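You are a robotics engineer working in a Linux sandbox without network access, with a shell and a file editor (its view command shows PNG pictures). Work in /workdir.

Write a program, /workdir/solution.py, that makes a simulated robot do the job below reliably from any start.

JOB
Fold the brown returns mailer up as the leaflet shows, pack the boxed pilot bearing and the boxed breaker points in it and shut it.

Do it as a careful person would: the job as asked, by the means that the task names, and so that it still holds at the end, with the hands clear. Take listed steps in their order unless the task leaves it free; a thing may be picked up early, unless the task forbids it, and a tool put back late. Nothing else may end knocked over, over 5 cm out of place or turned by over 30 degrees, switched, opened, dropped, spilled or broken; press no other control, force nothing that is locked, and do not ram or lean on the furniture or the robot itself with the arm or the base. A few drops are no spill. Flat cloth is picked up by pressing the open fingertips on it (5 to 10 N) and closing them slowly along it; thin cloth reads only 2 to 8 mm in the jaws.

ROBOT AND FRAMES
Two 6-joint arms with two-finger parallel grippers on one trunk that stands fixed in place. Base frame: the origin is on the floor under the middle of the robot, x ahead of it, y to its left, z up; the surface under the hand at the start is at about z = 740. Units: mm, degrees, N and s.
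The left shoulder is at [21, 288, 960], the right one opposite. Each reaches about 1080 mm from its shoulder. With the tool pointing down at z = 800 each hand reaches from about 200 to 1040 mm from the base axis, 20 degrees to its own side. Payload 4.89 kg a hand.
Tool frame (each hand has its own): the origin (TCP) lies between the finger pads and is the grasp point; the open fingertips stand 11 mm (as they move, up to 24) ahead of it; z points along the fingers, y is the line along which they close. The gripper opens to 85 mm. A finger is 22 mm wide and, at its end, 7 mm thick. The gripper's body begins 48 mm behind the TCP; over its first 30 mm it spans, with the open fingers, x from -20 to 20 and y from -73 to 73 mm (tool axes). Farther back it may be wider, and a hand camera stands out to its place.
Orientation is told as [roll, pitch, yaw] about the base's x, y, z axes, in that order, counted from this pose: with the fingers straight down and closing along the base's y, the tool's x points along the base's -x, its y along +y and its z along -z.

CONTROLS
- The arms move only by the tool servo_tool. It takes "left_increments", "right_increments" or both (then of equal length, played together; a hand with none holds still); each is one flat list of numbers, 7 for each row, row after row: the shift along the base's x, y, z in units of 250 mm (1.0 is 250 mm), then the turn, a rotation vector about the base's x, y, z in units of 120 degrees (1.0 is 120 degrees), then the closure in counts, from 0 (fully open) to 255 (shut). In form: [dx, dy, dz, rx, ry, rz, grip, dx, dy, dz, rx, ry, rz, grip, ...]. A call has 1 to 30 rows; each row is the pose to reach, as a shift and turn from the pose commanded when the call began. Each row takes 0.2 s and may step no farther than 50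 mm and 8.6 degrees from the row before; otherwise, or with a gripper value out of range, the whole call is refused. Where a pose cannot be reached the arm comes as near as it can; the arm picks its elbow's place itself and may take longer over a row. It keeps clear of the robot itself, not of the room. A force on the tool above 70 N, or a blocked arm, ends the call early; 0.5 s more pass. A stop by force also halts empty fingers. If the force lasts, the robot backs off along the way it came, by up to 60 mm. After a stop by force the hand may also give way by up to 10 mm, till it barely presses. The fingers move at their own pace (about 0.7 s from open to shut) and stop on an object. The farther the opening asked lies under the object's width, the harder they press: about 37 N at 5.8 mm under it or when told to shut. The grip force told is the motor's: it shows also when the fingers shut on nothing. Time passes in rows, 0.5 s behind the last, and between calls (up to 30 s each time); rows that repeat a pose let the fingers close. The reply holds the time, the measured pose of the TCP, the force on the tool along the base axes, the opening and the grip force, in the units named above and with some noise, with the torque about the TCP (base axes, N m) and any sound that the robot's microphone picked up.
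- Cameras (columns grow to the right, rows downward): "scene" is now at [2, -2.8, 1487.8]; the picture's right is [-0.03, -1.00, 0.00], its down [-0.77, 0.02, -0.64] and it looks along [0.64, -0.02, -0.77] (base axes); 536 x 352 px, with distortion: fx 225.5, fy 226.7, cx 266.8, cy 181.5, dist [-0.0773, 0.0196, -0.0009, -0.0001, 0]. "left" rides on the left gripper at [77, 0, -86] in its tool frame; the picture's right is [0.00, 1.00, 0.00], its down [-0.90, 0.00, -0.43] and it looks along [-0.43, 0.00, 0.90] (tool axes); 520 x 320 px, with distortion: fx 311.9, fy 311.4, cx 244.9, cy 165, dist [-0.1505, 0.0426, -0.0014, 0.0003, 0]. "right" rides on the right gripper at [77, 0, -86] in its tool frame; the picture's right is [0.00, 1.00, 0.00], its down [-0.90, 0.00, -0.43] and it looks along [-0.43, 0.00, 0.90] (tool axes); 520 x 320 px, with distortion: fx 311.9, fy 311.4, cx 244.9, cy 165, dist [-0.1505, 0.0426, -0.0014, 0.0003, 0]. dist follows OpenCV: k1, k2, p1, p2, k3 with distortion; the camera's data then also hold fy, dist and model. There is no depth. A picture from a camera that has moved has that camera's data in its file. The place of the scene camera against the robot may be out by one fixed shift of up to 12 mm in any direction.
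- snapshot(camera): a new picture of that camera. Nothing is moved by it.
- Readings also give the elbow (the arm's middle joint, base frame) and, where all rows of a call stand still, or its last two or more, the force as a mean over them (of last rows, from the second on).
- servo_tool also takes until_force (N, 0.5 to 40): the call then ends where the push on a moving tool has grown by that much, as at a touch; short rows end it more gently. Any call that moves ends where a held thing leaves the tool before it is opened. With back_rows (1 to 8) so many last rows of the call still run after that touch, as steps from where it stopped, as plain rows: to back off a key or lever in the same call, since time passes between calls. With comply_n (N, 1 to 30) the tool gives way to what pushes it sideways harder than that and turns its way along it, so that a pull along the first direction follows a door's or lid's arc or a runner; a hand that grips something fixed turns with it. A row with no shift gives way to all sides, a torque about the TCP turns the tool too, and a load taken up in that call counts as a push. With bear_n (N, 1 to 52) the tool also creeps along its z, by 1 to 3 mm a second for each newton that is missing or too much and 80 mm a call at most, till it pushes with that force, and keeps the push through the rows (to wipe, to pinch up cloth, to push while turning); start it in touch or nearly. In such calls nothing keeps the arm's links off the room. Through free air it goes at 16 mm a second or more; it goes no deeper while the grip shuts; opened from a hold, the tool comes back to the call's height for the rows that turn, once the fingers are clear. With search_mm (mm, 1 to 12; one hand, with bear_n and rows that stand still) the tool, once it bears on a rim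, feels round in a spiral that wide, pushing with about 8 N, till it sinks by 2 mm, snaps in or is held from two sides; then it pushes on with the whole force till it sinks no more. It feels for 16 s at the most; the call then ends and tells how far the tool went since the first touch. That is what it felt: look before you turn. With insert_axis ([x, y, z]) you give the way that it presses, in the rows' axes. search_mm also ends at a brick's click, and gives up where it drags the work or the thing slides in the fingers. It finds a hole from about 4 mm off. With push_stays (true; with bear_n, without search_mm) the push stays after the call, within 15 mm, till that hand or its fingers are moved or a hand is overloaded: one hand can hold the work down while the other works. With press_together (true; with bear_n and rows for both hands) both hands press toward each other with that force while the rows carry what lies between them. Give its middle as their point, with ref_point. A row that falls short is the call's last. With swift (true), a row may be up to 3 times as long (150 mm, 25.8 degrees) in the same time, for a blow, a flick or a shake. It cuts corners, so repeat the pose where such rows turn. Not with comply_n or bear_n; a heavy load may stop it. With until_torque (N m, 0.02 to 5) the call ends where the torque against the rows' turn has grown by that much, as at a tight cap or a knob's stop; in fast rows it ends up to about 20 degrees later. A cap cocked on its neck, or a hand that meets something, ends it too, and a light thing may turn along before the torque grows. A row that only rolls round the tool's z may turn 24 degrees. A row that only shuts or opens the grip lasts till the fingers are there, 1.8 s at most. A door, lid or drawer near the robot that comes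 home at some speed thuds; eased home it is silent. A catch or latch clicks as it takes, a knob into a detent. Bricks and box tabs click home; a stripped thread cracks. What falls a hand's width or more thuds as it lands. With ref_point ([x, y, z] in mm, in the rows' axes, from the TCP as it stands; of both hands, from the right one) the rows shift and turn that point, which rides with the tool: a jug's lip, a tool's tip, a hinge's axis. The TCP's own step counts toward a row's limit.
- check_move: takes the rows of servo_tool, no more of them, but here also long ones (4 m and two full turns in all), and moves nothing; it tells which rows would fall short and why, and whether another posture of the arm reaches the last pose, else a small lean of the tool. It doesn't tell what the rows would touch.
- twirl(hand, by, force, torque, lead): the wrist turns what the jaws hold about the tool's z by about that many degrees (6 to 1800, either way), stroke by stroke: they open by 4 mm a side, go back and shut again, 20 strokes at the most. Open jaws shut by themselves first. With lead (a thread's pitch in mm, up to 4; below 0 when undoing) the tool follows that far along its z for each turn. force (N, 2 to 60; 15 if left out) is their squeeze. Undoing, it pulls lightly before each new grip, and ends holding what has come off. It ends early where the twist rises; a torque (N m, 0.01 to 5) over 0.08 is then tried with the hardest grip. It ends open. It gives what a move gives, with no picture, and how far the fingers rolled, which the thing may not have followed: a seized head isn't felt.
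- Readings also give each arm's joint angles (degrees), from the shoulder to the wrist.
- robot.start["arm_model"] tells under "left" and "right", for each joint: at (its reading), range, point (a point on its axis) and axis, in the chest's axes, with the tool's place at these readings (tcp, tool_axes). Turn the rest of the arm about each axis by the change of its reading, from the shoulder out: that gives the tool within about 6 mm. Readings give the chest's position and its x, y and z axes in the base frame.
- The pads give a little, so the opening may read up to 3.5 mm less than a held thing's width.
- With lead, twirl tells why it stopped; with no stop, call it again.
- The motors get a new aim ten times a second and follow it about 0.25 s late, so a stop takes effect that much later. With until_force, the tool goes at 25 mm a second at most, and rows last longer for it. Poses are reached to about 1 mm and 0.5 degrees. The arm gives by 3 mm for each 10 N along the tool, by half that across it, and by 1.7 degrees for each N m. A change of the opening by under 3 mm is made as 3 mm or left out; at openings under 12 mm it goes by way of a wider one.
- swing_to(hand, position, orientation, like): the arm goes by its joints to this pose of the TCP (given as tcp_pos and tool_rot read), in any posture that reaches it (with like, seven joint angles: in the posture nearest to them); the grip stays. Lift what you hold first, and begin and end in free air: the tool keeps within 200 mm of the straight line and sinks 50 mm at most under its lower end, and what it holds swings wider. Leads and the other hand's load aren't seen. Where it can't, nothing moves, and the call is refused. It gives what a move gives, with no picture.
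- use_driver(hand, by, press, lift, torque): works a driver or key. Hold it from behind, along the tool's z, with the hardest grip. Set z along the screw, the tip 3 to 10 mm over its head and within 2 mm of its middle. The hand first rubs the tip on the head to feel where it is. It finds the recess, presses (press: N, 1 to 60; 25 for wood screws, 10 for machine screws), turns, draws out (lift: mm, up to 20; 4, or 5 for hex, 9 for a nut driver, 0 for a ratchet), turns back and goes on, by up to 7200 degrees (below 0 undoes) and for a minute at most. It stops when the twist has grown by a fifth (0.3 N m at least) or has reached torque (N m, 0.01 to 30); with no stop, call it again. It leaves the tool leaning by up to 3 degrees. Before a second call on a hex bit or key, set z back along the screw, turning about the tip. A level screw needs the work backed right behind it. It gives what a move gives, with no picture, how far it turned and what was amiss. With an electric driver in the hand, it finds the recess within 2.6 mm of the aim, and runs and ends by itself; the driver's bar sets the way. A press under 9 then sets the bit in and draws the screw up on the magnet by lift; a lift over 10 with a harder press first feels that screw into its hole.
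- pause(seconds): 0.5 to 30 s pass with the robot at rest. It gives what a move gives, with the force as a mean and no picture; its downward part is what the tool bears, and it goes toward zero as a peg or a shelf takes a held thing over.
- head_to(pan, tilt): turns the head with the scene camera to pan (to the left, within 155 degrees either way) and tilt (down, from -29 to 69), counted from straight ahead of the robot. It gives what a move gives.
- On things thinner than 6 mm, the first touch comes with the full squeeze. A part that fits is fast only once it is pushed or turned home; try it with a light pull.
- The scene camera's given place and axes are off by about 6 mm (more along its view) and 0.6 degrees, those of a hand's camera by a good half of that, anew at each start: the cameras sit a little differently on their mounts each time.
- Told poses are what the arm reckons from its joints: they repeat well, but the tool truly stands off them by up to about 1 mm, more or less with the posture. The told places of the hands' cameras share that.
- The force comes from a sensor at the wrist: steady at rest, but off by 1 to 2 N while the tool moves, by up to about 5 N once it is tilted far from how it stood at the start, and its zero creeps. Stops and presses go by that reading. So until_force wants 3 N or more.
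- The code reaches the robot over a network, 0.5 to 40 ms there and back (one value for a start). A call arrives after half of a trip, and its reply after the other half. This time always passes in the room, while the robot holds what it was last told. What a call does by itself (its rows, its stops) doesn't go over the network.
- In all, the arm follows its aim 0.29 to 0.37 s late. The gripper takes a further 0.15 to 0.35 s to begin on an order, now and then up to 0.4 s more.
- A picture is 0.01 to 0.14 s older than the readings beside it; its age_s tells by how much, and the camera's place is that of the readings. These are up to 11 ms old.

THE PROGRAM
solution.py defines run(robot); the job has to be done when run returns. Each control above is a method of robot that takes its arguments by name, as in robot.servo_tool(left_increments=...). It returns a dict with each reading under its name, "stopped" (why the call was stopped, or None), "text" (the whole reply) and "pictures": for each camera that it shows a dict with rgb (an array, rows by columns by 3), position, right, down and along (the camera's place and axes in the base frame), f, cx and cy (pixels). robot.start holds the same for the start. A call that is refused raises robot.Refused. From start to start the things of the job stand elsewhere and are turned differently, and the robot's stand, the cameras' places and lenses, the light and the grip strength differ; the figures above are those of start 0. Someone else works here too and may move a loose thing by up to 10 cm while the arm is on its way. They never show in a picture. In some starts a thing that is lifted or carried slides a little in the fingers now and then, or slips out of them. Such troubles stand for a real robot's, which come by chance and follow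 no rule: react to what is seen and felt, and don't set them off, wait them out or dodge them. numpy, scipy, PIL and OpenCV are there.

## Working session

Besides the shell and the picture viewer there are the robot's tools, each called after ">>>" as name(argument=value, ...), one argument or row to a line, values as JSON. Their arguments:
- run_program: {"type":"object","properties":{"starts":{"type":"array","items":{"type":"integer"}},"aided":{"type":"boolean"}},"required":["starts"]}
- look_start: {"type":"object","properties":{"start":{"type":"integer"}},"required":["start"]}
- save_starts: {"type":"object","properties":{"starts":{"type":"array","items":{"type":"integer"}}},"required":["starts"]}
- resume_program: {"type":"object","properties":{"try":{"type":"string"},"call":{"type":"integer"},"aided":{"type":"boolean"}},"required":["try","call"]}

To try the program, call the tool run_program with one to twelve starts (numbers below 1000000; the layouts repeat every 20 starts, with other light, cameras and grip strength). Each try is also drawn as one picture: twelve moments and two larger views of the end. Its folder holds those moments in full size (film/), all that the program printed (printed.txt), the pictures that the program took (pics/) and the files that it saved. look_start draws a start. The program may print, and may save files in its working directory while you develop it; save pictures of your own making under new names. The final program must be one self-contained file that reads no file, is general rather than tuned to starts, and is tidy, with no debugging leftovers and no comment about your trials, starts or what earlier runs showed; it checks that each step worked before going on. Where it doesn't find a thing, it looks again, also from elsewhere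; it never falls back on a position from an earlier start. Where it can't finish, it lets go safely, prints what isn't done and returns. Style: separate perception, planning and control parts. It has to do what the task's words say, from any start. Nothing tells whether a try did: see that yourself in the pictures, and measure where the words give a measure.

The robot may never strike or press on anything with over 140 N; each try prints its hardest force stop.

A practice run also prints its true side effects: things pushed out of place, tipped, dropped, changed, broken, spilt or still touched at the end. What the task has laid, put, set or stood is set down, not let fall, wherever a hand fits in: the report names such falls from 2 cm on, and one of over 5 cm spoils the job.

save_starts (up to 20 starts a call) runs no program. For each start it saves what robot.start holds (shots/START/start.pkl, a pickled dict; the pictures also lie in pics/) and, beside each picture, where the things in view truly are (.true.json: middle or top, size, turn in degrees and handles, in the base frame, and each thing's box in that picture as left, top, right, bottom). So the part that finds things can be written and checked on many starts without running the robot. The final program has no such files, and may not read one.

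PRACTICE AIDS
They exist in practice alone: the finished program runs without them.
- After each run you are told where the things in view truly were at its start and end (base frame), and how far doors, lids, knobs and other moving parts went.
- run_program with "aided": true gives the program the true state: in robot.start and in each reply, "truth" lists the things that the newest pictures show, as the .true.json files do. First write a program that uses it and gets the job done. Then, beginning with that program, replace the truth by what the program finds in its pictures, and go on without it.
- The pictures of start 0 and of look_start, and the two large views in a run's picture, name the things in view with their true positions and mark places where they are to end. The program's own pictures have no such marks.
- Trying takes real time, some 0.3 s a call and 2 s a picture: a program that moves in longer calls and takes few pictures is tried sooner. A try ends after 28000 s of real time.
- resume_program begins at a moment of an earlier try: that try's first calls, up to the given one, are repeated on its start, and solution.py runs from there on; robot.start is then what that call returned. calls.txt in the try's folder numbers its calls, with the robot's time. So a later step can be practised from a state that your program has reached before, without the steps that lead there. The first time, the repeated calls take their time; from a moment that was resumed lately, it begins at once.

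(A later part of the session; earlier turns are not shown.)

```bash
cd /workdir && cat src/e_job.py
```

```text
from c_plan import *  # dev
# ======================================================================================
# The job, step by step
# ======================================================================================

ATTEMPTS = 4


def expect(condition, complaint):
    if not condition:
        raise Trouble(complaint)


class Job:
    """`mailer` is the mailer as last seen.  `holder` is the hand on its front wall, which grips it as at `held`."""

    def __init__(self, robot):
        self.hands = Hands(robot)
        self.eyes = Eyes(robot, self.hands)
        self.mailer = Mailer(Frame.flat(600, 0, TABLE, 0))
        self.springy = set()
        self.holder = self.held = self.table = None
        self.boxes, self.packed_from = {}, None

    def steps(self):
        return [
            ("find the mailer and the parts", self.survey),
            ("make room", self.make_room),
            ("raise the front wall", self.raise_front),
            ("raise the back wall", self.raise_back),
            ("fold the left ears in", lambda: self.fold_ears("left")),
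            ("fold the right ears in", lambda: self.fold_ears("right")),
            ("roll the right side in", lambda: self.roll_side("right")),
            ("roll the left side in", lambda: self.roll_side("left")),
            *[(f"pack the {part.name}", lambda part=part: self.pack(part)) for part in PARTS],
            ("fold the right wing in", lambda: self.fold_wing("right")),
            ("fold the left wing in", lambda: self.fold_wing("left")),
            ("tuck the lid in", self.shut_lid),
        ]

    def run(self):
        steps = self.steps()
        for index, (name, step) in enumerate(steps):
            if checkpoint(self, index, name): continue  # dev
            if not self.attempt(name, step):
                self.withdraw("left", "right")
                print("Not done:", "; ".join(name for name, _ in steps[index:]))
                return
        print("The mailer is folded, packed and shut.")

    def attempt(self, name, step):
        for _ in range(ATTEMPTS):
            try:
                step()
                return True
            except (Trouble, self.hands.robot.Refused) as trouble:
                print(f"Could not {name}: {trouble}")
                st(self, 'TROUBLE %s' % trouble)  # dev
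                self.withdraw(*[hand for hand in SIDES if hand != self.holder])
        return False

    # ---- looking -----------------------------------------------------------------------

    def look(self, *cameras, unsure=None):
        """Bring the mailer up to date from the scene camera and these; `unsure` lists angles to try for creases."""
        pictures = self.eyes.take("scene", *cameras)
        found = locate_mailer(self.mailer, pictures, sorted(self.springy))
        if found is None:
            free = [hand for hand in SIDES if hand != self.holder]
            self.withdraw(*free)
            pictures = self.eyes.take("scene", *free)
            found = locate_mailer(self.mailer, pictures, sorted(self.springy), shift=204.0, swing=90.0)
            self.mailer = found or self.mailer
            raise Trouble("the mailer had to be sought")
        for name, angles in (unsure or {}).items():
            found = scan_crease(found, name, angles, pictures)
        self.mailer = fit_mailer(found, pictures, sorted(self.springy)) if unsure else found
        seen(self, pictures)  # dev
        return pictures

    def watch(self, *hands, unsure=None):
        self.hands.move({hand: [watch_pose(self.mailer, hand)] for hand in hands}, settle=1)
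        return self.look(*hands, unsure=unsure)

    def note(self, angles, springy=True):
        """Record where creases should now stand, and whether they are free to spring about."""
        self.mailer = self.mailer.folded(angles)
        self.springy = self.springy | set(angles) if springy else self.springy - set(angles)

    def seek(self, part, pictures):
        for picture in pictures:
            box = find_part(part, picture, self.mailer)
            if box:
                seen_part(part, box, picture)  # dev
                return box
        return None

    def find(self, part):
        """Find a part on the table: with the scene camera, or else from over either side."""
        box = self.seek(part, self.eyes.take("scene"))
        for x, distance in ((640, 470), (720, 420), (540, 420)):
            if box is None:
                views = {h: [view_pose(vec(x, s * 340, TABLE), -EX, 25, distance)] for h, s in SIDES.items()}
                self.hands.move(views, settle=1)
                box = self.seek(part, self.eyes.take("left", "right", "scene"))
        expect(box, f"the {part.name} is not to be seen")
        return box

    # ---- holding -----------------------------------------------------------------------

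    def gripping(self, hand, thickness=CARD):
        return abs(self.hands.width(hand) - thickness) < 1.5 + 0.05 * thickness

    def hold(self, hand, angle):
        """Have this hand hold the front wall at `angle`, taking it over from the other one if need be."""
        hands = self.hands
        if self.holder and not self.gripping(self.holder):
            self.let_go()
        if self.holder == OTHER[hand]:
            self.bend_front(85)
            grip = front_grip(self.mailer, hand, 85, 30)
            hands.go(hand, grip.backed(60).moved(30 * EZ), grip.backed(45))
            hands.go(hand, grip, step=20)
            hands.jaws(SHUT, hand)
            expect(self.gripping(hand), "the front wall was missed")
            self.let_go()
            self.take_front(hand, 85)
        elif self.holder is None:
            self.watch("left", "right", unsure={"front": range(20, 96, 5)} if "front" in self.springy else None)
            self.grip_front(hand, np.clip(self.mailer.angle("front") + 12, 50, 90))
        self.bend_front(angle)

    def grip_front(self, hand, angle):
        grip = front_grip(self.mailer, hand, angle, 50)
        self.hands.go(hand, grip.backed(40).moved(30 * EZ), grip.backed(40))
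        self.hands.go(hand, grip, step=15)
        self.hands.jaws(SHUT, hand)
        expect(self.gripping(hand), "the front wall was missed")
        self.take_front(hand, angle)

    def take_front(self, hand, angle):
        self.holder, self.held = hand, self.mailer
        self.note({"front": angle}, springy=False)
        st(self, 'holding')  # dev

    def bend_front(self, angle):
        if abs(angle - self.mailer.angle("front")) > 1:
            angles = sweep(self.mailer.angle("front"), angle, 7)
            self.hands.go(self.holder, *[front_grip(self.held, self.holder, a) for a in angles])
            self.note({"front": angle}, springy=False)

    def carry(self, x):
        """Slide the mailer by its front wall to lie straight, `x` ahead of the robot."""
        goal = self.mailer.placed(x, 0, 0)
        if not self.mailer.frame.near(goal.frame, 10, 3):
            grip = self.mailer.frame.local(self.held.frame.origin)
            self.held = goal.placed(*goal.frame.place(grip)[:2], self.held.frame.yaw - self.mailer.frame.yaw)
            self.mailer = goal
            self.hands.go(self.holder, front_grip(self.held, self.holder, goal.angle("front")), step=12, twist=4)
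            expect(self.gripping(self.holder), "the front wall slipped out")

    def let_go(self):
        if self.holder:
            hand, self.holder = self.holder, None
            self.hands.jaws(26, hand)
            self.hands.go(hand, self.hands.pose[hand].backed(65))
            if all(self.mailer.angle(side + " inner") < 80 for side in SIDES):
                self.note({"front": 45})

    def withdraw(self, *hands):
        """Open these hands and take them straight back and up, whatever they were doing."""
        for hand in hands:
            try:
                if hand == self.holder:
                    self.let_go()
                pose = self.hands.pose[hand]
                if pose.position[2] < TABLE + 260:
                    pose = pose.opened(min(85.0, self.hands.width(hand) + 14))
                    self.hands.go(hand, pose, pose, pose.backed(30), step=10)
                    pose = pose.backed(80)
                    self.hands.go(hand, pose, pose.moved(max(0, TABLE + 260 - pose.position[2]) * EZ))
                self.hands.go(hand, watch_pose(self.mailer, hand))
            except (Trouble, self.hands.robot.Refused) as trouble:
                print(f"The {hand} hand was held up: {trouble}")

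    # ---- getting ready -----------------------------------------------------------------

    def survey(self):
        """Find the flat mailer, and calibrate the cameras on it."""
        self.eyes.mounts.update({camera: np.zeros(6) for camera in CAMERAS})
        first = self.eyes.take("scene")
        before = locate_mailer(search_mailer(self.mailer, first, 240.0, 180.0), first)
        expect(before, "the mailer is not to be seen")
        self.mailer, pictures = before, []
        for views in zip(*[survey_poses(before, hand) for hand in SIDES]):
            self.hands.move({hand: [view] for hand, view in zip(SIDES, views)}, settle=2)
            pictures += self.eyes.take(*SIDES)
        scene = self.eyes.take("scene")
        expect(fit_mailer(before, scene).frame.near(before.frame, 4, 1.5), "the mailer was moved")
        rough = locate_mailer(before, pictures, shift=36.0, swing=6.0)
        expect(rough, "the mailer is not to be seen")
        self.mailer = calibrate(rough, before, pictures + scene)
        seen(self, pictures + scene); log('      mounts', {k: v.round(1).tolist() for k, v in self.eyes.mounts.items()})  # dev
        expect(all(agreement(self.mailer, [picture]) > 0.6 for picture in pictures + scene), "the views do not agree")
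        self.table = map_table(scene[0], self.mailer)
        self.boxes = {part: self.seek(part, scene + pictures) or self.find(part) for part in PARTS}
        log('      table', self.table.front, self.table.back, stations(self.table))  # dev

    def make_room(self):
        """Set any part that lies in the way of the folding aside."""
        for part in PARTS:
            area = work_area(self.mailer, self.table)
            if area[tuple(grid_cell(self.boxes[part].frame.origin))] < 45:
                others = [box for other, box in self.boxes.items() if other is not part]
                spot = parking_spot(self.boxes[part], area, self.table, others)
                expect(spot is not None, "there is no room")
                hand, box = self.pick(part)
                down = self.hands.pose[hand].moved(spot - box.frame.origin * [1, 1, 0] - TABLE * EZ)
                self.hands.go(hand, self.hands.pose[hand].moved(18 * EZ), down.moved(18 * EZ), step=20)
                self.set_down(hand, down, box.size[1], 16)
                self.hands.go(hand, self.hands.pose[hand].backed(130), settle=1)
                self.boxes[part] = self.seek(part, self.eyes.take(hand)) or self.find(part)
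                expect(area[tuple(grid_cell(self.boxes[part].frame.origin))] >= 45, f"the {part.name} is still in the way")

    def straighten(self):
        """Slide the flat mailer under two fingertips to where it is folded."""
        hands, x = self.hands, stations(self.table)[0]
        for _ in range(4):
            aimed = self.mailer
            hands.move({hand: [drag_pose(aimed, hand).moved(70 * EZ)] for hand in SIDES}, settle=1)
            self.look("left", "right")
            if self.mailer.frame.near(aimed.placed(x, 0, 0).frame, 15, 5):
                return
            if self.mailer.frame.near(aimed.frame, 25, 12):
                hands.move({hand: [drag_pose(self.mailer, hand).moved(8 * EZ)] for hand in SIDES})
                hands.move({hand: [drag_pose(self.mailer, hand).moved(-7 * EZ)] for hand in SIDES}, step=6, settle=1)
                st(self, 'pressed')  # dev
                path = drag_path(self.mailer, x)
                hands.move({hand: [drag_pose(m, hand).moved(-7 * EZ) for m in path] for hand in SIDES}, step=14, settle=1)
                st(self, 'dragged')  # dev
                self.mailer = path[-1]
        raise Trouble("the mailer does not come straight")

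    # ---- folding -----------------------------------------------------------------------

    def lift_edge(self, hand, lift):
        self.hands.go(hand, lift.beside.moved(20 * EZ))
        self.hands.go(hand, lift.beside, step=8, settle=2)
        self.hands.go(hand, *lift.bite, step=5, settle=2)
        st(self, 'bite')  # dev
        self.hands.go(hand, *lift.lift, step=9)
        st(self, 'lifted')  # dev
        self.hands.go(hand, *lift.release, step=12)

    def raise_front(self):
        hands = self.hands

        def plan():
            return edge_lift(self.mailer, "front", WALL, 30, 1, 80, 8)

        self.straighten()
        aimed = self.mailer
        pin = pin_pose(aimed, "left", (5, 20))
        hands.move({"left": [pin.moved(60 * EZ), pin.moved(8 * EZ)], "right": [plan().beside.moved(110 * EZ)]})
        hands.go("left", pin.moved(-15 * EZ), step=8, settle=2)
        self.look("right", unsure={"front": range(0, 61, 5)} if "front" in self.springy else None)
        expect(self.mailer.frame.near(aimed.frame, 12, 5), "the mailer was moved")
        if self.mailer.angle("front") < 25:
            self.lift_edge("right", plan())
            self.note({"front": 35})
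            hands.go("right", hands.pose["right"].backed(8))
        self.grip_front("right", 48)
        hands.go("left", pin.moved(30 * EZ), pin.backed(130))
        self.bend_front(80)

    def raise_back(self):
        """Raise the back wall by its ear, and fold it so far over that it springs back to upright."""
        hands, ear = self.hands, "left back ear"

        def plan():
            return edge_lift(self.mailer, ear, EAR, -25, 1, 75, 7)

        self.hold("right", 80)
        self.carry(stations(self.table)[1])
        hands.go("left", plan().beside.moved(110 * EZ), settle=1)
        self.look("left", unsure={ear: range(0, 61, 5)} if ear in self.springy else None)
        if self.mailer.angle(ear) < 25:
            self.lift_edge("left", plan())
            self.note({ear: 35})
        mailer = self.mailer
        grip = back_ear_grip(mailer, "left", 0, 52, 40)
        hands.go("left", hands.pose["left"].backed(15), grip.backed(45))
        closing = [back_ear_grip(mailer, "left", 0, 56, 26).backed(6), back_ear_grip(mailer, "left", 0, 60, 10)]
        hands.go("left", grip.backed(15), *closing, step=8)
        hands.jaws(SHUT, "left")
        st(self, 'ear grip')  # dev
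        expect(self.gripping("left"), "the back ear was missed")
        hands.go("left", *[back_ear_grip(mailer, "left", a, 60 * (1 - ramp(a, 10, 90))) for a in sweep(0, 96, 6)])
        st(self, 'wall up')  # dev
        self.bend_front(60)
        self.let_go()
        hands.go("right", hands.pose["right"].moved(vec(0, -130, 30)), watch_pose(mailer, "right"))
        hands.go("left", *[overfold_grip(mailer, "left", a) for a in sweep(96, 140, 5)])
        hands.go("left", *[overfold_grip(mailer, "left", a) for a in sweep(140, 164, 2)], settle=1)
        st(self, 'over')  # dev
        hands.go("left", *[overfold_grip(mailer, "left", a) for a in sweep(164, 92, 5)])
        hands.jaws(30, "left")
        hands.go("left", hands.pose["left"].backed(60), hands.pose["left"].backed(60).moved(vec(0, 40, 110)))
        self.note({"back": 88, "front": 37, ear: -10, "right back ear": -28, "lid": 0})
        self.hold("right", 75)
        expect(self.mailer.angle("back") > 72, "the back wall did not stay up")

    def fold_ears(self, side):
        hands = self.hands
        self.hold(OTHER[side], 75)
        self.carry(stations(self.table)[2])
        self.watch(side)
        for wall in ("back", "front"):
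            push, leave = ear_push(self.mailer, side, wall)
            hands.go(side, push[0].moved(vec(0, SIDES[side] * 40, 40)), push[0])
            hands.go(side, *push[1:], step=14)
            st(self, wall + ' ear')  # dev
            hands.go(side, *leave, step=25)
            self.note({f"{side} {wall} ear": 86})
        nudge = wall_nudge(self.mailer, side)
        hands.go(side, nudge[0].moved(vec(0, SIDES[side] * 30, 30)), *nudge[:2])
        hands.go(side, nudge[2], step=8, settle=1)
        hands.go(side, *nudge[3:], step=20)
        self.note({"back": 89})
        hands.go(side, hands.pose[side].moved(vec(-40, SIDES[side] * 20, 90)))
        pictures = self.watch(side)
        for ear in (side + " back ear", side + " front ear"):
            expect(scan_crease(self.mailer, ear, (86, 20, -10), pictures).angle(ear) > 50, f"the {ear} sticks out")

    def roll_side(self, side):
        hands, holder = self.hands, OTHER[side]
        locked = self.mailer.angle(holder + " inner") > 80
        wall, tip = (90, 7) if locked else (60, 10)
        if self.holder != holder:
            self.hold(holder, 90)
            self.watch(side)
        roll = side_roll(self.mailer, side)
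        hands.move({holder: [front_grip(tipped(self.held, side, tip), holder, wall)], side: roll.beside}, step=30)
        hands.go(side, *roll.under, step=15)
        st(self, 'under')  # dev
        hands.move({holder: [front_grip(self.held, holder, max(wall, 80))], side: roll.start}, step=10)
        hands.move({holder: [front_grip(self.held, holder, 90)], side: roll.over})
        self.note({"front": 90}, springy=False)
        st(self, 'over')  # dev
        hands.go(side, *roll.astride, step=6, twist=5)
        st(self, 'astride')  # dev
        clicks = hands.clicks
        hands.go(side, *roll.squeeze, settle=4)
        st(self, 'squeezed')  # dev
        doubled = self.gripping(side, 9.4)
        rim = rim_pose(self.mailer, side)
        hands.go(side, *roll.leave, rim.moved(14 * EZ), settle=2)
        expect(doubled, "the side did not fold double")
        hands.go(side, rim.moved(-11 * EZ), step=4, settle=2)
        st(self, 'rim')  # dev
        hands.go(side, rim.moved(70 * EZ))
        expect(hands.clicks > clicks, "the tabs did not click home")
        walls = ("front", "back", *[f"{side} {name}" for name in ("front ear", "back ear", "outer", "top", "inner")])
        self.note(dict.fromkeys(walls, 90), springy=False)
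        hands.go(side, rim.moved(vec(-40, SIDES[side] * 50, 130)))

    # ---- packing -----------------------------------------------------------------------

    def pick(self, part):
        """Grip a part where it lies, with the hand on its side; returns that hand and the part's place."""
        hands, box = self.hands, self.boxes[part]
        hand = "left" if box.frame.origin[1] > 0 else "right"
        for _ in range(5):
            hover = part_grip(box, hand).opened(85.0).backed(120)
            high = max(0.0, hands.pose[hand].position[2] - hover.position[2])
            hands.go(hand, hover.moved(min(high, 140) * EZ), hover, settle=1)
            aimed, box = box, self.seek(part, self.eyes.take(hand))
            if box is None:
                hands.go(hand, hover.backed(140))
                box = self.find(part)
            elif box.frame.near(aimed.frame, 25, 360):
                break
        self.boxes[part], grip = box, part_grip(box, hand)
        hands.go(hand, grip.backed(box.size[2] + 12))
        expect(not hands.touch(hand, grip.position - hands.pose[hand].position, 6), f"the {part.name} was moved")
        hands.jaws(SHUT, hand)
        st(self, 'picked')  # dev
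        expect(self.gripping(hand, box.size[1] - 1), f"the {part.name} was missed")
        return hand, box

    def set_down(self, hand, pose, width, play):
        """Lower a held part to `pose`, or till it bears, and open the jaws by `play`."""
        hands = self.hands
        expect(self.gripping(hand, width - 1), "the part slipped out")
        hands.touch(hand, pose.position - hands.pose[hand].position, 5)
        st(self, 'down')  # dev
        hands.go(hand, hands.pose[hand].opened(width + play), settle=3)
        hands.go(hand, hands.pose[hand].backed(25), step=12)

    def pack(self, part):
        hands = self.hands
        self.let_go()
        hands.move({hand: [watch_pose(self.mailer, hand)] for hand in SIDES})
        hand, box = self.pick(part)
        side, width = OTHER.get(self.packed_from, hand), box.size[1]
        rest = part_rest(self.mailer, side, width)
        gate = Pose(self.mailer.frame.at(-25, SIDES[hand] * 230, 115), rest.axes, SHUT)
        hands.go(hand, hands.pose[hand].backed(60), gate, step=30, settle=1)
        expect(self.gripping(hand, width - 1), "the part slipped out")
        self.look(OTHER[hand])
        rest = part_rest(self.mailer, side, width)
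        hands.go(hand, rest.backed(95).moved(-20 * self.mailer.frame.axes[:, 0]), rest.backed(82), step=30)
        expect(not hands.touch(hand, 45 * rest.axes[:, 2], 6), "the part met the rim")
        self.set_down(hand, rest, width, 7)
        hands.go(hand, rest.opened(width + 7).backed(110), step=15)
        self.packed_from = side
        hands.go(hand, hands.pose[hand].moved(vec(-40, 0, 40)))
        self.watch(hand)

    # ---- shutting ----------------------------------------------------------------------

    def fold_wing(self, side):
        hands, holder, wing = self.hands, OTHER[side], side + " wing"
        grip = side_grip(self.mailer, holder, 30)
        hands.go(holder, grip.backed(60).moved(30 * EZ), grip.backed(45))
        hands.go(holder, grip, step=15)
        hands.jaws(SHUT, holder)
        expect(self.gripping(holder, 9.4), "the side wall was missed")
        push, leave = wing_push(self.mailer, side)
        hands.go(side, push[0].moved(vec(-60, SIDES[side] * 50, 60)), push[0])
        hands.go(side, *push[1:], step=14, settle=1)
        st(self, 'wing')  # dev
        hands.go(side, *leave, step=25)
        self.note({wing: 86})
        hands.jaws(28, holder)
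        hands.move({holder: [hands.pose[holder].backed(70)], side: [hands.pose[side].moved(vec(-40, 0, 40))]})
        pictures = self.watch("left", "right")
        expect(scan_crease(self.mailer, wing, (86, 30, 0), pictures).angle(wing) > 50, f"the {wing} sticks out")

    def shut_lid(self):
        hands, mailer = self.hands, self.mailer
        pin, grip = rim_pin(mailer, "right"), tuck_grip(mailer, "left", 0, 0, 36)
        hands.move({"right": [pin.backed(110), pin.backed(60), pin.moved(15 * EZ)], "left": [grip.backed(110), grip.backed(60)]})
        hands.move({"right": [pin.moved(-14 * EZ)], "left": [grip]}, step=10, settle=1)
        hands.jaws(SHUT, "left")
        st(self, 'pinned')  # dev
        expect(self.gripping("left") and hands.force("right")[2] > 15, "the tuck flap was missed")
        hands.go("left", *[tuck_grip(mailer, "left", -40 * a / 112, a) for a in sweep(0, 112, 10)])
        st(self, 'tuck')  # dev
        hands.go("left", *[tuck_grip(mailer, "left", -40 + 45 * s, 112 - 57 * s) for s in sweep(0, 1, 0.15)])
        hands.jaws(40, "left")
        hands.go("left", hands.pose["left"].backed(55))
        self.note({"tuck": 55, "lid": -2})
        path = lid_path(mailer, "left")
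        hands.go("left", hands.pose["left"].moved(70 * EZ), path[0].moved(85 * EZ), path[0].moved(30 * EZ))
        hands.go("left", path[0], step=10)
        for pose in path[1:]:
            hands.go("left", pose, step=8, twist=4, settle=1)
            st(self, 'lid')  # dev
        hands.go("left", hands.pose["left"].moved(15 * EZ), step=4)
        hands.move({"left": [hands.pose["left"].moved(80 * EZ)], "right": [pin.moved(10 * EZ), pin.backed(80)]})
        self.note({"lid": 90})
        self.note({"tuck": 90, "left wing": 90, "right wing": 90}, springy=False)
        self.watch("left", "right", unsure={"lid": range(0, 96, 5)})
        expect(self.mailer.angle("lid") > 84, "the lid did not stay shut")


def run(robot):
    robot = Counted(robot)  # dev
    Job(robot).run()
```

```bash
cd /workdir && cat src/b_see.py; cat dev/devlib.py dev/build.py dev/x1.py
```

```text
from a_geom import *  # dev
# ======================================================================================
# Perception: colours, outlines and the camera mounts
# ======================================================================================

CAMERAS = ("scene", "left", "right")
MOUNT_SPREAD = {"scene": vec(8, 8, 10, 0.6, 0.6, 0.6), "left": vec(3, 3, 4, 0.4, 0.4, 0.4)}
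MOUNT_SPREAD["right"] = MOUNT_SPREAD["left"]
GLARE = 197


def sample(image, pixels, blank=0):
    """The image's values at the given (column, row) places, `blank` outside it."""
    column, row = np.moveaxis(np.rint(np.clip(pixels, -9, 9999)).astype(int), -1, 0)
    inside = (row >= 0) & (row < image.shape[0]) & (column >= 0) & (column < image.shape[1])
    return np.where(inside, image[row * inside, column * inside], blank)


class Picture:
    """A picture with its pixels sorted by colour.  `kind` is +1 on card, -1 on the table and 0 elsewhere."""

    def __init__(self, camera, data, mounts):
        self.camera, self.mounts = camera, mounts
        axes = np.column_stack([data["right"], data["down"], data["along"]]).astype(float)
        self.told = Frame(vec(*data["position"]), axes)
        self.focal, self.centre, self.lens = vec(data["f"], data["fy"]), vec(data["cx"], data["cy"]), vec(*data["dist"])
        self.rgb = np.asarray(data["rgb"], np.float32)
        self.smooth = cv2.GaussianBlur(self.rgb, (0, 0), 0.8)
        logs = np.log(self.smooth + 4.0)
        self.tint = logs[..., ::2] - logs[..., 1:2]

    def sort(self, table_tint):
        """Sort the pixels by how their red and blue shares differ from those of the table."""
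        level = self.smooth[..., 0]
        for radius in (0.14, 0.1, 0.1):
            near = (np.abs(self.tint - table_tint) < radius).all(-1) & (level < GLARE)
            if near.mean() > 0.03:
                table_tint = np.median(self.tint[near], axis=0)
        red, blue = np.moveaxis(self.tint - table_tint, -1, 0)
        plain = (blue > -0.36) & (blue < 0.15)
        card = (plain & (red > 0.16) & (level > 48)) | (level > GLARE)
        table = plain & ~card & (np.abs(red) < 0.18) & (self.smooth[..., 1] > 14)
        self.kind = card.astype(np.int8) - table.astype(np.int8)
        self.colours = {"yellow": (level > 30) & (blue < -0.36), "blue": (self.smooth[..., 2] > 30) & (blue > 0.4)}
        self.hidden = np.zeros(level.shape, bool)
        return self

    def hide_fingers(self, tool):
        """Blank out the fingers of the hand that carries the camera."""
        inner, tip = tool.opening / 2 - 2, tip_length(tool.opening) + 3
        corners = [(x, y, tip) for x in (-14, 14) for y in (inner, inner + 14)]
        corners += [(x, y, -45) for x in (-20, 20) for y in (inner, inner + 36)]
        for side in (-1, 1):
            self.hidden |= self.cover([Frame(tool.position, tool.axes).place(np.array(corners) * [1, side, 1])])
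        self.kind[self.hidden] = 0
        return self

    def cover(self, solids):
        """The pixels that these convex solids, each given by its corners, cover."""
        mask = np.zeros(self.kind.shape, np.uint8)
        for corners in solids:
            pixels = np.clip(self.project(corners), -3000, 3000)
            cv2.fillConvexPoly(mask, cv2.convexHull((pixels * 8).astype(np.int32)), 1, shift=3)
        return mask > 0

    @property
    def frame(self):
        mount = self.mounts[self.camera]
        return self.told.child(mount[:3], Rotation.from_rotvec(mount[3:], degrees=True).as_matrix())

    def project(self, points):
        local = self.frame.local(points)
        flat = local[..., :2] / np.maximum(local[..., 2:], 15.0)
        x, y = np.moveaxis(flat, -1, 0)
        k1, k2, p1, p2, k3 = self.lens
        r2 = np.minimum(x * x + y * y, 4.0)
        skew = np.stack([2 * p1 * x * y + p2 * (r2 + 2 * x * x), p1 * (r2 + 2 * y * y) + 2 * p2 * x * y], -1)
        return (flat * (1 + r2 * (k1 + r2 * (k2 + r2 * k3)))[..., None] + skew) * self.focal + self.centre

    def on_level(self, pixel, height):
        """The point at this height that is seen at `pixel`."""
        lens = np.array([[self.focal[0], 0, self.centre[0]], [0, self.focal[1], self.centre[1]], [0, 0, 1]])
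        ray = self.frame.axes @ vec(*cv2.undistortPoints(vec(*pixel)[None, None], lens, self.lens).ravel(), 1)
        return self.frame.origin + ray * (height - self.frame.origin[2]) / ray[2]

    @cached_property
    def edges(self):
        """Where card meets table, to a fraction of a pixel, with the normals that point to the table."""
        card = (self.kind > 0).astype(np.uint8)
        soft = cv2.GaussianBlur(card.astype(np.float32), (0, 0), 1.3)
        rows, columns = np.nonzero(card > cv2.erode(card, cv2.getStructuringElement(cv2.MORPH_CROSS, (3, 3))))
        normals = -np.column_stack([cv2.Sobel(soft, -1, *order)[rows, columns] for order in ((1, 0), (0, 1))])
        normals /= np.maximum(np.linalg.norm(normals, axis=1, keepdims=True), 1e-6)
        points = np.column_stack([columns, rows]) + 0.5 * normals
        clean = np.ones(len(points), bool)
        for distance in (2.5, 3.5):
            clean &= sample(self.kind, points - distance * normals) > 0
            clean &= sample(self.kind, points + distance * normals) < 0
        points, normals = points[clean], normals[clean]
        steps = np.linspace(-3, 3, 13)
        columns, rows = np.moveaxis(points[:, None] + steps[:, None] * normals[:, None], -1, 0)
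        profile = np.stack([ndimage.map_coordinates(self.rgb[..., c], [rows, columns], order=1) for c in range(3)], -1)
        contrast = profile[:, :1] - profile[:, -1:]
        share = ((profile - profile[:, -1:]) * contrast).sum(-1) / np.maximum((contrast**2).sum(-1), 1.0)
        shift = 0.5 * (np.clip(share, 0, 1).sum(1) - 0.5) - 3.0
        return points + shift[:, None] * normals, normals


# --------------------------------------------------------------------------------------
# The mailer's outline in pictures
# --------------------------------------------------------------------------------------


def rim_samples(outline, spacing=6.0):
    """Points along a counter-clockwise outline, and their outward normals."""
    points, normals = [], []
    for a, b in zip(outline, np.roll(outline, -1, axis=0)):
        count = int(np.linalg.norm(b - a) / spacing + 0.5)
        points += [(*(a + (b - a) * (k + 0.5) / count), 0) for k in range(count)]
        normals += [unit(vec(b[1] - a[1], a[0] - b[0], 0)) for _ in range(count)]
    return np.array(points), np.array(normals)


RIMS = {name: rim_samples(panel.outline) for name, panel in PANELS.items()}


def rims(mailer):
    """The rim points of all panels with the normals of the rim and of the face there."""
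    parts = []
    for name, (points, normals) in RIMS.items():
        panel = mailer.panel(name)
        parts.append((panel.place(points), normals @ panel.axes.T, np.tile(panel.axes[:, 2], (len(points), 1))))
    return [np.vstack(column) for column in zip(*parts)]


def silhouette(mailer, picture):
    return picture.cover([mailer.panel(name).place(slab) for name, slab in SLABS.items()])


def coverage(mailer, pictures):
    """How much more card than table the mailer would cover, in square millimetres."""
    total = 0.0
    for picture in pictures:
        scale = np.linalg.norm(mailer.frame.origin - picture.frame.origin) / picture.focal[0]
        total += picture.kind[silhouette(mailer, picture)].sum(dtype=int) * scale**2
    return total


class Outline:
    """Those rim points of the mailer that form its outline in one picture."""

    def __init__(self, mailer, picture):
        points, normals, faces = rims(mailer)
        sight = picture.frame.origin - points
        corner = -np.sign((sight * normals).sum(1) * (sight * faces).sum(1))[:, None]
        points = points + corner * faces * CARD / 2
        pixels = picture.project(points)
        across = (picture.project(points + np.cross(faces, normals)) - pixels)[:, ::-1] * [1, -1]
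        across *= np.sign(((picture.project(points + normals + corner * faces) - pixels) * across).sum(1))[:, None]
        across /= np.maximum(np.linalg.norm(across, axis=1, keepdims=True), 1e-9)
        depth = picture.frame.local(points)[:, 2]
        self.index = np.flatnonzero(~sample(silhouette(mailer, picture), pixels + 2.5 * across, True) & (depth > 40))
        self.picture, self.corner = picture, corner[self.index]
        self.points, self.pixels, self.across = points[self.index], pixels[self.index], across[self.index]
        self.scale = picture.focal[0] / depth[self.index]

    def pair(self, reach):
        """Give each point its nearest edge, weighted down where that lies over `reach` millimetres off."""
        points, normals = self.picture.edges
        self.goal, self.weight = self.pixels, np.zeros(len(self.pixels))
        if len(points) and len(self.pixels):
            _, nearest = KDTree(np.hstack([points, 10 * normals])).query(np.hstack([self.pixels, 10 * self.across]))
            self.goal = points[nearest]
            gap = (np.linalg.norm(self.goal - self.pixels, axis=1) - 0.4) / np.maximum(reach * self.scale, 0.8)
            alike = (normals[nearest] * self.across).sum(1) > 0.8
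            self.weight = alike * np.clip(1 - (gap / 2) ** 2, 0, 1)
        return self

    def errors(self, points, faces, bloom):
        pixels = self.picture.project(points[self.index] + self.corner * faces[self.index] * CARD / 2)
        return self.weight * (((pixels - self.goal) * self.across).sum(1) + bloom)

    def votes(self):
        """How many points lie on an edge, and how many have table within or card beyond them."""
        reach = (2.5 + 2.5 * self.scale)[:, None] * self.across
        wrong = (sample(self.picture.kind, self.pixels - reach) < 0) | (sample(self.picture.kind, self.pixels + reach) > 0)
        right = self.pair(1.5).weight > 0.3
        return right.sum(), (wrong & ~right).sum()


def fit_mailer(guess, pictures, creases=(), cameras=()):
    """Move the mailer, the named creases and the named cameras till the outlines lie on the edges."""
    mounts = pictures[0].mounts
    spread = np.concatenate(
        [vec(30, 30, 15), np.full(len(creases), 12.0), np.full(len(pictures), 0.3), *[MOUNT_SPREAD[c] for c in cameras]]
    )

    def apply(values):
        pose, bends, blooms, errors = np.split(values * spread, np.cumsum([3, len(creases), len(pictures)]))
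        mounts.update(zip(cameras, errors.reshape(-1, 6)))
        frame = Frame.flat(*guess.frame.origin + vec(*pose[:2], 0), guess.frame.yaw + pose[2])
        return Mailer(frame, guess.angles).folded({c: guess.angle(c) + b for c, b in zip(creases, bends)}), blooms

    def errors(values, outlines):
        mailer, blooms = apply(values)
        points, _, faces = rims(mailer)
        return np.concatenate([values] + [o.errors(points, faces, bloom) for o, bloom in zip(outlines, blooms)])

    values = np.concatenate([np.zeros(len(spread) - 6 * len(cameras)), *[mounts[camera] for camera in cameras]]) / spread
    for reach in (14, 10, 7, 5, 3.5, 2.5, 1.5, 1.5):
        outlines = [Outline(apply(values)[0], picture).pair(reach) for picture in pictures]
        now = errors(values, outlines)
        slopes = np.column_stack([errors(values + d, outlines) - now for d in 0.01 * np.eye(len(values))]) / 0.01
        values = values - np.linalg.lstsq(slopes, now, rcond=None)[0]
    return apply(values)[0]


def calibrate(by_hands, by_scene, pictures):
    """Settle the camera mounts on the flat mailer, given where the hand cameras and the scene camera place it."""
    scene = next(picture for picture in pictures if picture.camera == "scene")
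    scene.mounts["scene"][:3] += (by_hands.frame.origin - by_scene.frame.origin) @ scene.told.axes
    return fit_mailer(by_hands, pictures, cameras=CAMERAS)


def agreement(mailer, pictures):
    """The share of the visible outline that the pictures bear out; 0 if little of it is seen."""
    right, wrong = np.sum([Outline(mailer, picture).votes() for picture in pictures], axis=0)
    return right / (right + wrong) if right >= 25 else 0.0


def scan_crease(mailer, name, angles, pictures):
    """The mailer with one crease at whichever of these angles covers most card."""
    return max((mailer.folded({name: angle}) for angle in angles), key=lambda option: coverage(option, pictures))


def search_mailer(guess, pictures, shift, swing):
    """The best place for the mailer's shape within `shift` millimetres and `swing` degrees of the guess."""
    steps = np.arange(-shift, shift + 1, 12.0)
    offsets = np.stack(np.meshgrid(steps, steps, [0.0]), -1).reshape(-1, 1, 3)
    turns = np.arange(-swing, swing + 1, 6.0)
    scores = np.zeros((len(turns), len(offsets)))
    for row, angle in zip(scores, turns):
        mailer = Mailer(Frame.flat(*guess.frame.origin, guess.frame.yaw + angle), guess.angles)
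        for picture in pictures:
            outline = Outline(mailer, picture)
            points, outward = outline.points[::3], outline.across[::3] @ picture.frame.axes[:, :2].T
            for side in (-1, 1):
                row -= side * sample(picture.kind, picture.project(points + side * 11 * outward + offsets)).sum(1)
    best_turn, best_offset = np.unravel_index(scores.argmax(), scores.shape)
    frame = Frame.flat(*guess.frame.origin + offsets[best_offset, 0], guess.frame.yaw + turns[best_turn])
    return Mailer(frame, guess.angles)


def locate_mailer(guess, pictures, creases=(), shift=132.0, swing=48.0):
    """The mailer where the pictures show it, near the guess or farther off; None if they do not."""
    near = fit_mailer(guess, pictures, creases)
    share = agreement(near, pictures)
    if share < 0.8:
        far = fit_mailer(search_mailer(guess, pictures, shift, swing), pictures, creases)
        if agreement(far, pictures) > share + 0.05:
            near, share = far, agreement(far, pictures)
    log('      share %.2f' % share, [tuple(map(int, Outline(near, p).votes())) for p in pictures])  # dev
    return near if share > 0.55 else None


# --------------------------------------------------------------------------------------
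# The boxed parts and the table
# --------------------------------------------------------------------------------------

COMPASS = np.array([(cosd(a), sind(a)) for a in range(0, 360, 10)]).T


def fit_part(part, hull, picture, level):
    """The resting pose of the part that best fills the hull of pixels, and the misfit in millimetres."""
    seen = (hull @ COMPASS).max(0) + 0.3
    middle = picture.on_level(hull.mean(0), level + 10)
    scale = np.linalg.norm(middle - picture.frame.origin) / picture.focal[0]

    def errors(values, size):
        box = Box(Frame.flat(*values[:2], level + size[2] / 2, values[2]), size)
        return scale * ((picture.project(box.corners) @ COMPASS).max(0) - seen + values[3])

    fits = []
    for penalty, size in zip((0.0, 0.3, 0.3), part.stances):
        for yaw in (0, 45, 90, 135):
            bounds = (vec(-np.inf, -np.inf, -np.inf, -1.5), vec(np.inf, np.inf, np.inf, 1.5))
            fit = least_squares(errors, vec(*middle[:2], yaw, 0), bounds=bounds, loss="soft_l1", args=(size,), max_nfev=25)
            box = Box(Frame.flat(*fit.x[:2], level + size[2] / 2, fit.x[2]), size)
            fits.append((np.abs(fit.fun).mean() + penalty * max(scale, 1.0), box))
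    misfit, box = min(fits, key=lambda fit: fit[0])
    return box, misfit / max(scale, 1.0)


def find_part(part, picture, mailer):
    """The part as it lies on the table or on the mailer's flaps, or None if the picture does not show it."""
    carton = ndimage.binary_dilation(silhouette(mailer, picture), iterations=2)
    coloured = picture.colours[part.colour] & ~picture.hidden
    mask = coloured
    if part.colour == "yellow":
        # In glare the yellow box is as pale as the card.
        mask = ndimage.binary_opening(coloured | ((picture.kind > 0) & ~carton), iterations=1)
        mask &= ~ndimage.binary_dilation(ndimage.binary_fill_holes(ndimage.binary_dilation(picture.colours["blue"], iterations=2)))
    count, labels = cv2.connectedComponents(ndimage.binary_dilation(mask, iterations=1).astype(np.uint8))
    found = []
    for label in np.flatnonzero(np.bincount(labels[mask], minlength=count) > 30):
        hull = cv2.convexHull(np.argwhere(mask & (labels == label))[:, ::-1].astype(np.int32))[:, 0]
        place = picture.on_level(hull.mean(0), TABLE + 10)
        area = cv2.contourArea(hull) * (np.linalg.norm(place - picture.frame.origin) / picture.focal[0]) ** 2
        inside = cv2.fillConvexPoly(np.zeros(mask.shape, np.uint8), hull, 1) > 0
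        ring = ndimage.binary_dilation(inside, iterations=6) & ~ndimage.binary_dilation(inside, iterations=3)
        if 500 < area < 6500 and ((picture.kind < 0) | carton)[ring].mean() > 0.55:
            box, misfit = fit_part(part, hull.astype(float), picture, TABLE)
            if misfit < 2.0:
                found.append((misfit - coloured[inside].mean(), box))
    return min(found, key=lambda entry: entry[0])[1] if found else None


def map_table(picture, mailer):
    """The free table top, taking the mailer and small loose things for free."""
    free = (picture.kind < 0) | ndimage.binary_dilation(silhouette(mailer, picture), iterations=3)
    free = ndimage.binary_fill_holes(ndimage.binary_closing(free, iterations=2))
    cells, bare = sample(free, picture.project(GRID), False), sample(picture.kind, picture.project(GRID)) < 0
    x, y = GRID[:, 0, 0], GRID[0, :, 1]
    front = np.median(x[ndimage.binary_opening(bare).argmax(0)][np.abs(y) < 400])
    cells &= (x >= front)[:, None]
    blocked = ~cells & (x > front + 200)[:, None]
    back = np.percentile(np.where(blocked.any(0), x[blocked.argmax(0)], x[-1])[np.abs(y) < 130], 10)
    return Table(front, back, ndimage.distance_transform_edt(np.pad(cells, 1))[1:-1, 1:-1] * CELL)


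class Eyes:
    """The three cameras, with what is known of the errors of their mounts."""

    def __init__(self, robot, hands):
        self.robot, self.hands = robot, hands
        self.mounts = {camera: np.zeros(6) for camera in CAMERAS}
        first = Picture("scene", robot.start["pictures"]["scene"], self.mounts)
        ahead = GRID[(np.abs(GRID[..., 0] - 660) < 130) & (np.abs(GRID[..., 1]) < 500)]
        self.table_tint = vec(*[np.nanmedian(sample(first.tint[..., c], first.project(ahead), np.nan)) for c in (0, 1)])

    def take(self, *cameras):
        pictures = []
        for camera in cameras:
            data = self.robot.snapshot(camera=camera)["pictures"][camera]
            picture = Picture(camera, data, self.mounts).sort(self.table_tint)
            pictures.append(picture.hide_fingers(self.hands.measured(camera)) if camera in SIDES else picture)
        return pictures
import pickle, base64
def log(*a):
    with open('log.txt', 'a') as f: print(*a, file=f)
TN = {'inner wall': 'inner', 'wall top': 'top', 'outer wall': 'outer', 'lid wing': 'wing', 'front wall': 'front', 'back wall': 'back', 'tuck flap': 'tuck', 'brown returns mailer ': ''}
TRUE = {}; SHOWN = {}; RESUME = None; STOP = 99; CALLS = [0]; NOW = {}; SHOT = []
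def absorb(r):
    NOW.clear(); NOW['t'] = r.get('time_s', 0)
    for t in r.get('truth') or []:
        n = t['name']
        if 'now' in t:
            for a, b in TN.items(): n = n.replace(a, b)
            TRUE[n] = t['now']
        elif 'centre' in t: TRUE['@' + n] = t
class Counted:
    def __init__(s, r): s.r = r; s.start = r.start; s.Refused = r.Refused; absorb(r.start)
    def __getattr__(s, k):
        def call(**a):
            CALLS[0] += 1; out = getattr(s.r, k)(**a); absorb(out)
            if k == 'snapshot': SHOT.append((a['camera'], out))
            return out
        return call
def sh(n): return n.replace('left ', 'L').replace('right ', 'R').replace('front ear', 'fe').replace('back ear', 'be')
def st(J, tag):
    L = J.hands.reading; t = TRUE.get('@brown returns mailer')
    ch = {k: v for k, v in sorted(TRUE.items()) if k[0] != '@' and abs(v - SHOWN.get(k, 0)) >= 2.5}; SHOWN.update(ch)
    f = lambda h: '%s%s w%.1f' % (h[0].upper(), str(np.round(L[h + '_wrist_force']).astype(int).tolist()).replace(' ', ''), L[h + '_grip_width'])
    log('  %-9s t%.0f' % (tag, L['time_s']), f('left'), f('right'), *['%s=%.0f' % (sh(k), v) for k, v in ch.items()], '| %.0f %.0f %.0f y%.0f t%.0f' % (*t['centre'], t['yaw'] + 90, t['tilt']) if t else '')
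def seen(J, pictures):
    m = J.mailer; t = TRUE.get('@brown returns mailer'); f = m.frame; SEEN = globals().setdefault('SEEN', [0]); SEEN[0] += 1
    e = 'err %+.1f %+.1f %+.1f' % (*(f.origin - t['centre'])[:2], wrap(f.yaw - t['yaw'] - 90)) if t else ''
    log('  seen%d t%.0f %.0f %.0f y%.1f' % (SEEN[0], NOW['t'], *f.origin[:2], f.yaw), e, *['%s=%.0f/%.0f' % (sh(k), m.angle(k), TRUE.get(k, 0)) for k in sorted(J.springy)])
    pickle.dump({'mailer': (f.origin, f.yaw, m.angles), 'springy': J.springy, 'mounts': J.eyes.mounts, 'tint': J.eyes.table_tint, 'true': TRUE, 'shots': [(c, r['pictures'][c]) for c, r in SHOT[-len(pictures):]], 'tools': {h: flat(J.hands.measured(h)) for h in SIDES}}, open('seen%02d.pkl' % SEEN[0], 'wb'))
def seen_part(part, box, picture):
    t = TRUE.get('@' + part.name); f = box.frame
    log('  %s by %s %.0f %.0f y%.0f' % (part.colour, picture.camera, *f.origin[:2], f.yaw), box.size if box.size != part.stances[0] else '', 'err %+.1f %+.1f %+.0f' % (*(f.origin - t['centre'])[:2], wrap(f.yaw - t['yaw'], 90 if part is BEARING else 180)) if t else '')
def flat(o):
    if hasattr(o, '__dataclass_fields__'): return ('@', type(o).__name__, {k: flat(getattr(o, k)) for k in o.__dataclass_fields__})
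    if isinstance(o, dict): return ('@', 'dict', [(flat(k), flat(v)) for k, v in o.items()])
    return o
def full(o):
    if isinstance(o, tuple) and len(o) == 3 and isinstance(o[0], str) and o[0] == '@':
        if o[1] == 'dict': return {full(k): full(v) for k, v in o[2]}
        o = globals()[o[1]](**{k: full(v) for k, v in o[2].items()})
        return next(p for p in PARTS if p == o) if isinstance(o, Part) else o
    return o
def checkpoint(J, index, name):
    if RESUME:
        S = pickle.loads(base64.b64decode(RESUME))
        if index < S['index']: return True
        if index == S['index']:
            vars(J).update(full(S['job'])); J.hands.pose = full(S['pose']); J.hands.aim = dict(J.hands.pose); J.eyes.mounts.update(S['mounts']); J.eyes.table_tint = S['tint']; CALLS[0] = S['calls']
    if index >= STOP: return True
    log('== %d %s (call %d)' % (index, name, CALLS[0]))
    pickle.dump({'index': index, 'calls': CALLS[0], 'job': flat({k: v for k, v in vars(J).items() if k not in ('hands', 'eyes')}), 'pose': flat(J.hands.pose), 'mounts': J.eyes.mounts, 'tint': J.eyes.table_tint}, open('state%02d.pkl' % index, 'wb'))
def heard(r):
    if r.get('heard'): log('  ** t=%.1f' % r['time_s'], r['heard'])
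import sys, glob, re, base64, pickle
# usage: build.py final | build.py dev [stop=K] [resume=RUN:K] [extra.py]
mode = sys.argv[1]; out = []
for f in sorted(glob.glob('/workdir/src/*.py')):
    t = ''.join(l for l in open(f) if not re.match(r'from [a-z]_\w+ import', l))
    if mode == 'final': t = ''.join(l for l in t.splitlines(True) if not l.rstrip().endswith('# dev'))
    out.append(t.strip('\n') + '\n')
if mode != 'final':
    out.append(open('/workdir/dev/devlib.py').read())
    for a in sys.argv[2:]:
        if a.startswith('stop='): out.append('STOP = %s\n' % a[5:])
        elif a.startswith('resume='):
            r, k = a[7:].split(':'); d = glob.glob('/workdir/runs/%s_*' % r)[0]; b = open('%s/state%02d.pkl' % (d, int(k)), 'rb').read()
            out.append('RESUME = %r\nEyes.__init__ = lambda s, r, h: vars(s).update(robot=r, hands=h, mounts={})\n' % base64.b64encode(b)); print(d, 'call', pickle.loads(b)['calls'])
        else: out.append(open(a).read())
open('/workdir/solution.py', 'w').write('\n\n'.join(out))
compile(open('/workdir/solution.py').read(), 'solution.py', 'exec')
def exp(self):
    hands = self.hands
    def dp(m, hand, dz): return tip_pose(m.frame.at(0, SIDES[hand] * 120, CARD + dz), tool_axes(-EZ, SIDES[hand] * EY), SHUT)
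    for depth, step, goal in ((3, 14, (560, 0, 0)), (3, 3, (560, 30, 0)), (7, 14, (600, -50, 0)), (7, 3, (590, -20, 0)), (4, 14, (590, -20, 30)), (4, 25, (560, 0, 0))):
        m = self.mailer; t = TRUE['@brown returns mailer']; a = vec(*t['centre'][:2], t['yaw'] + 90); m = m.placed(*a)
        hands.move({hand: [dp(m, hand, 30), dp(m, hand, 6)] for hand in SIDES})
        hands.move({hand: [dp(m, hand, -depth)] for hand in SIDES}, step=6, settle=1); st(self, 'pressed')
        path = [m.placed(*(a + (vec(*goal) - a) * s)) for s in sweep(0, 1, 0.2)]
        try: hands.move({hand: [dp(m, hand, -depth) for m in path] for hand in SIDES}, step=step, settle=1)
        except Trouble: pass
        st(self, '%s' % (goal,)); hands.move({hand: [hands.pose[hand].moved(30 * EZ)] for hand in SIDES})
Job.raise_front = exp
```

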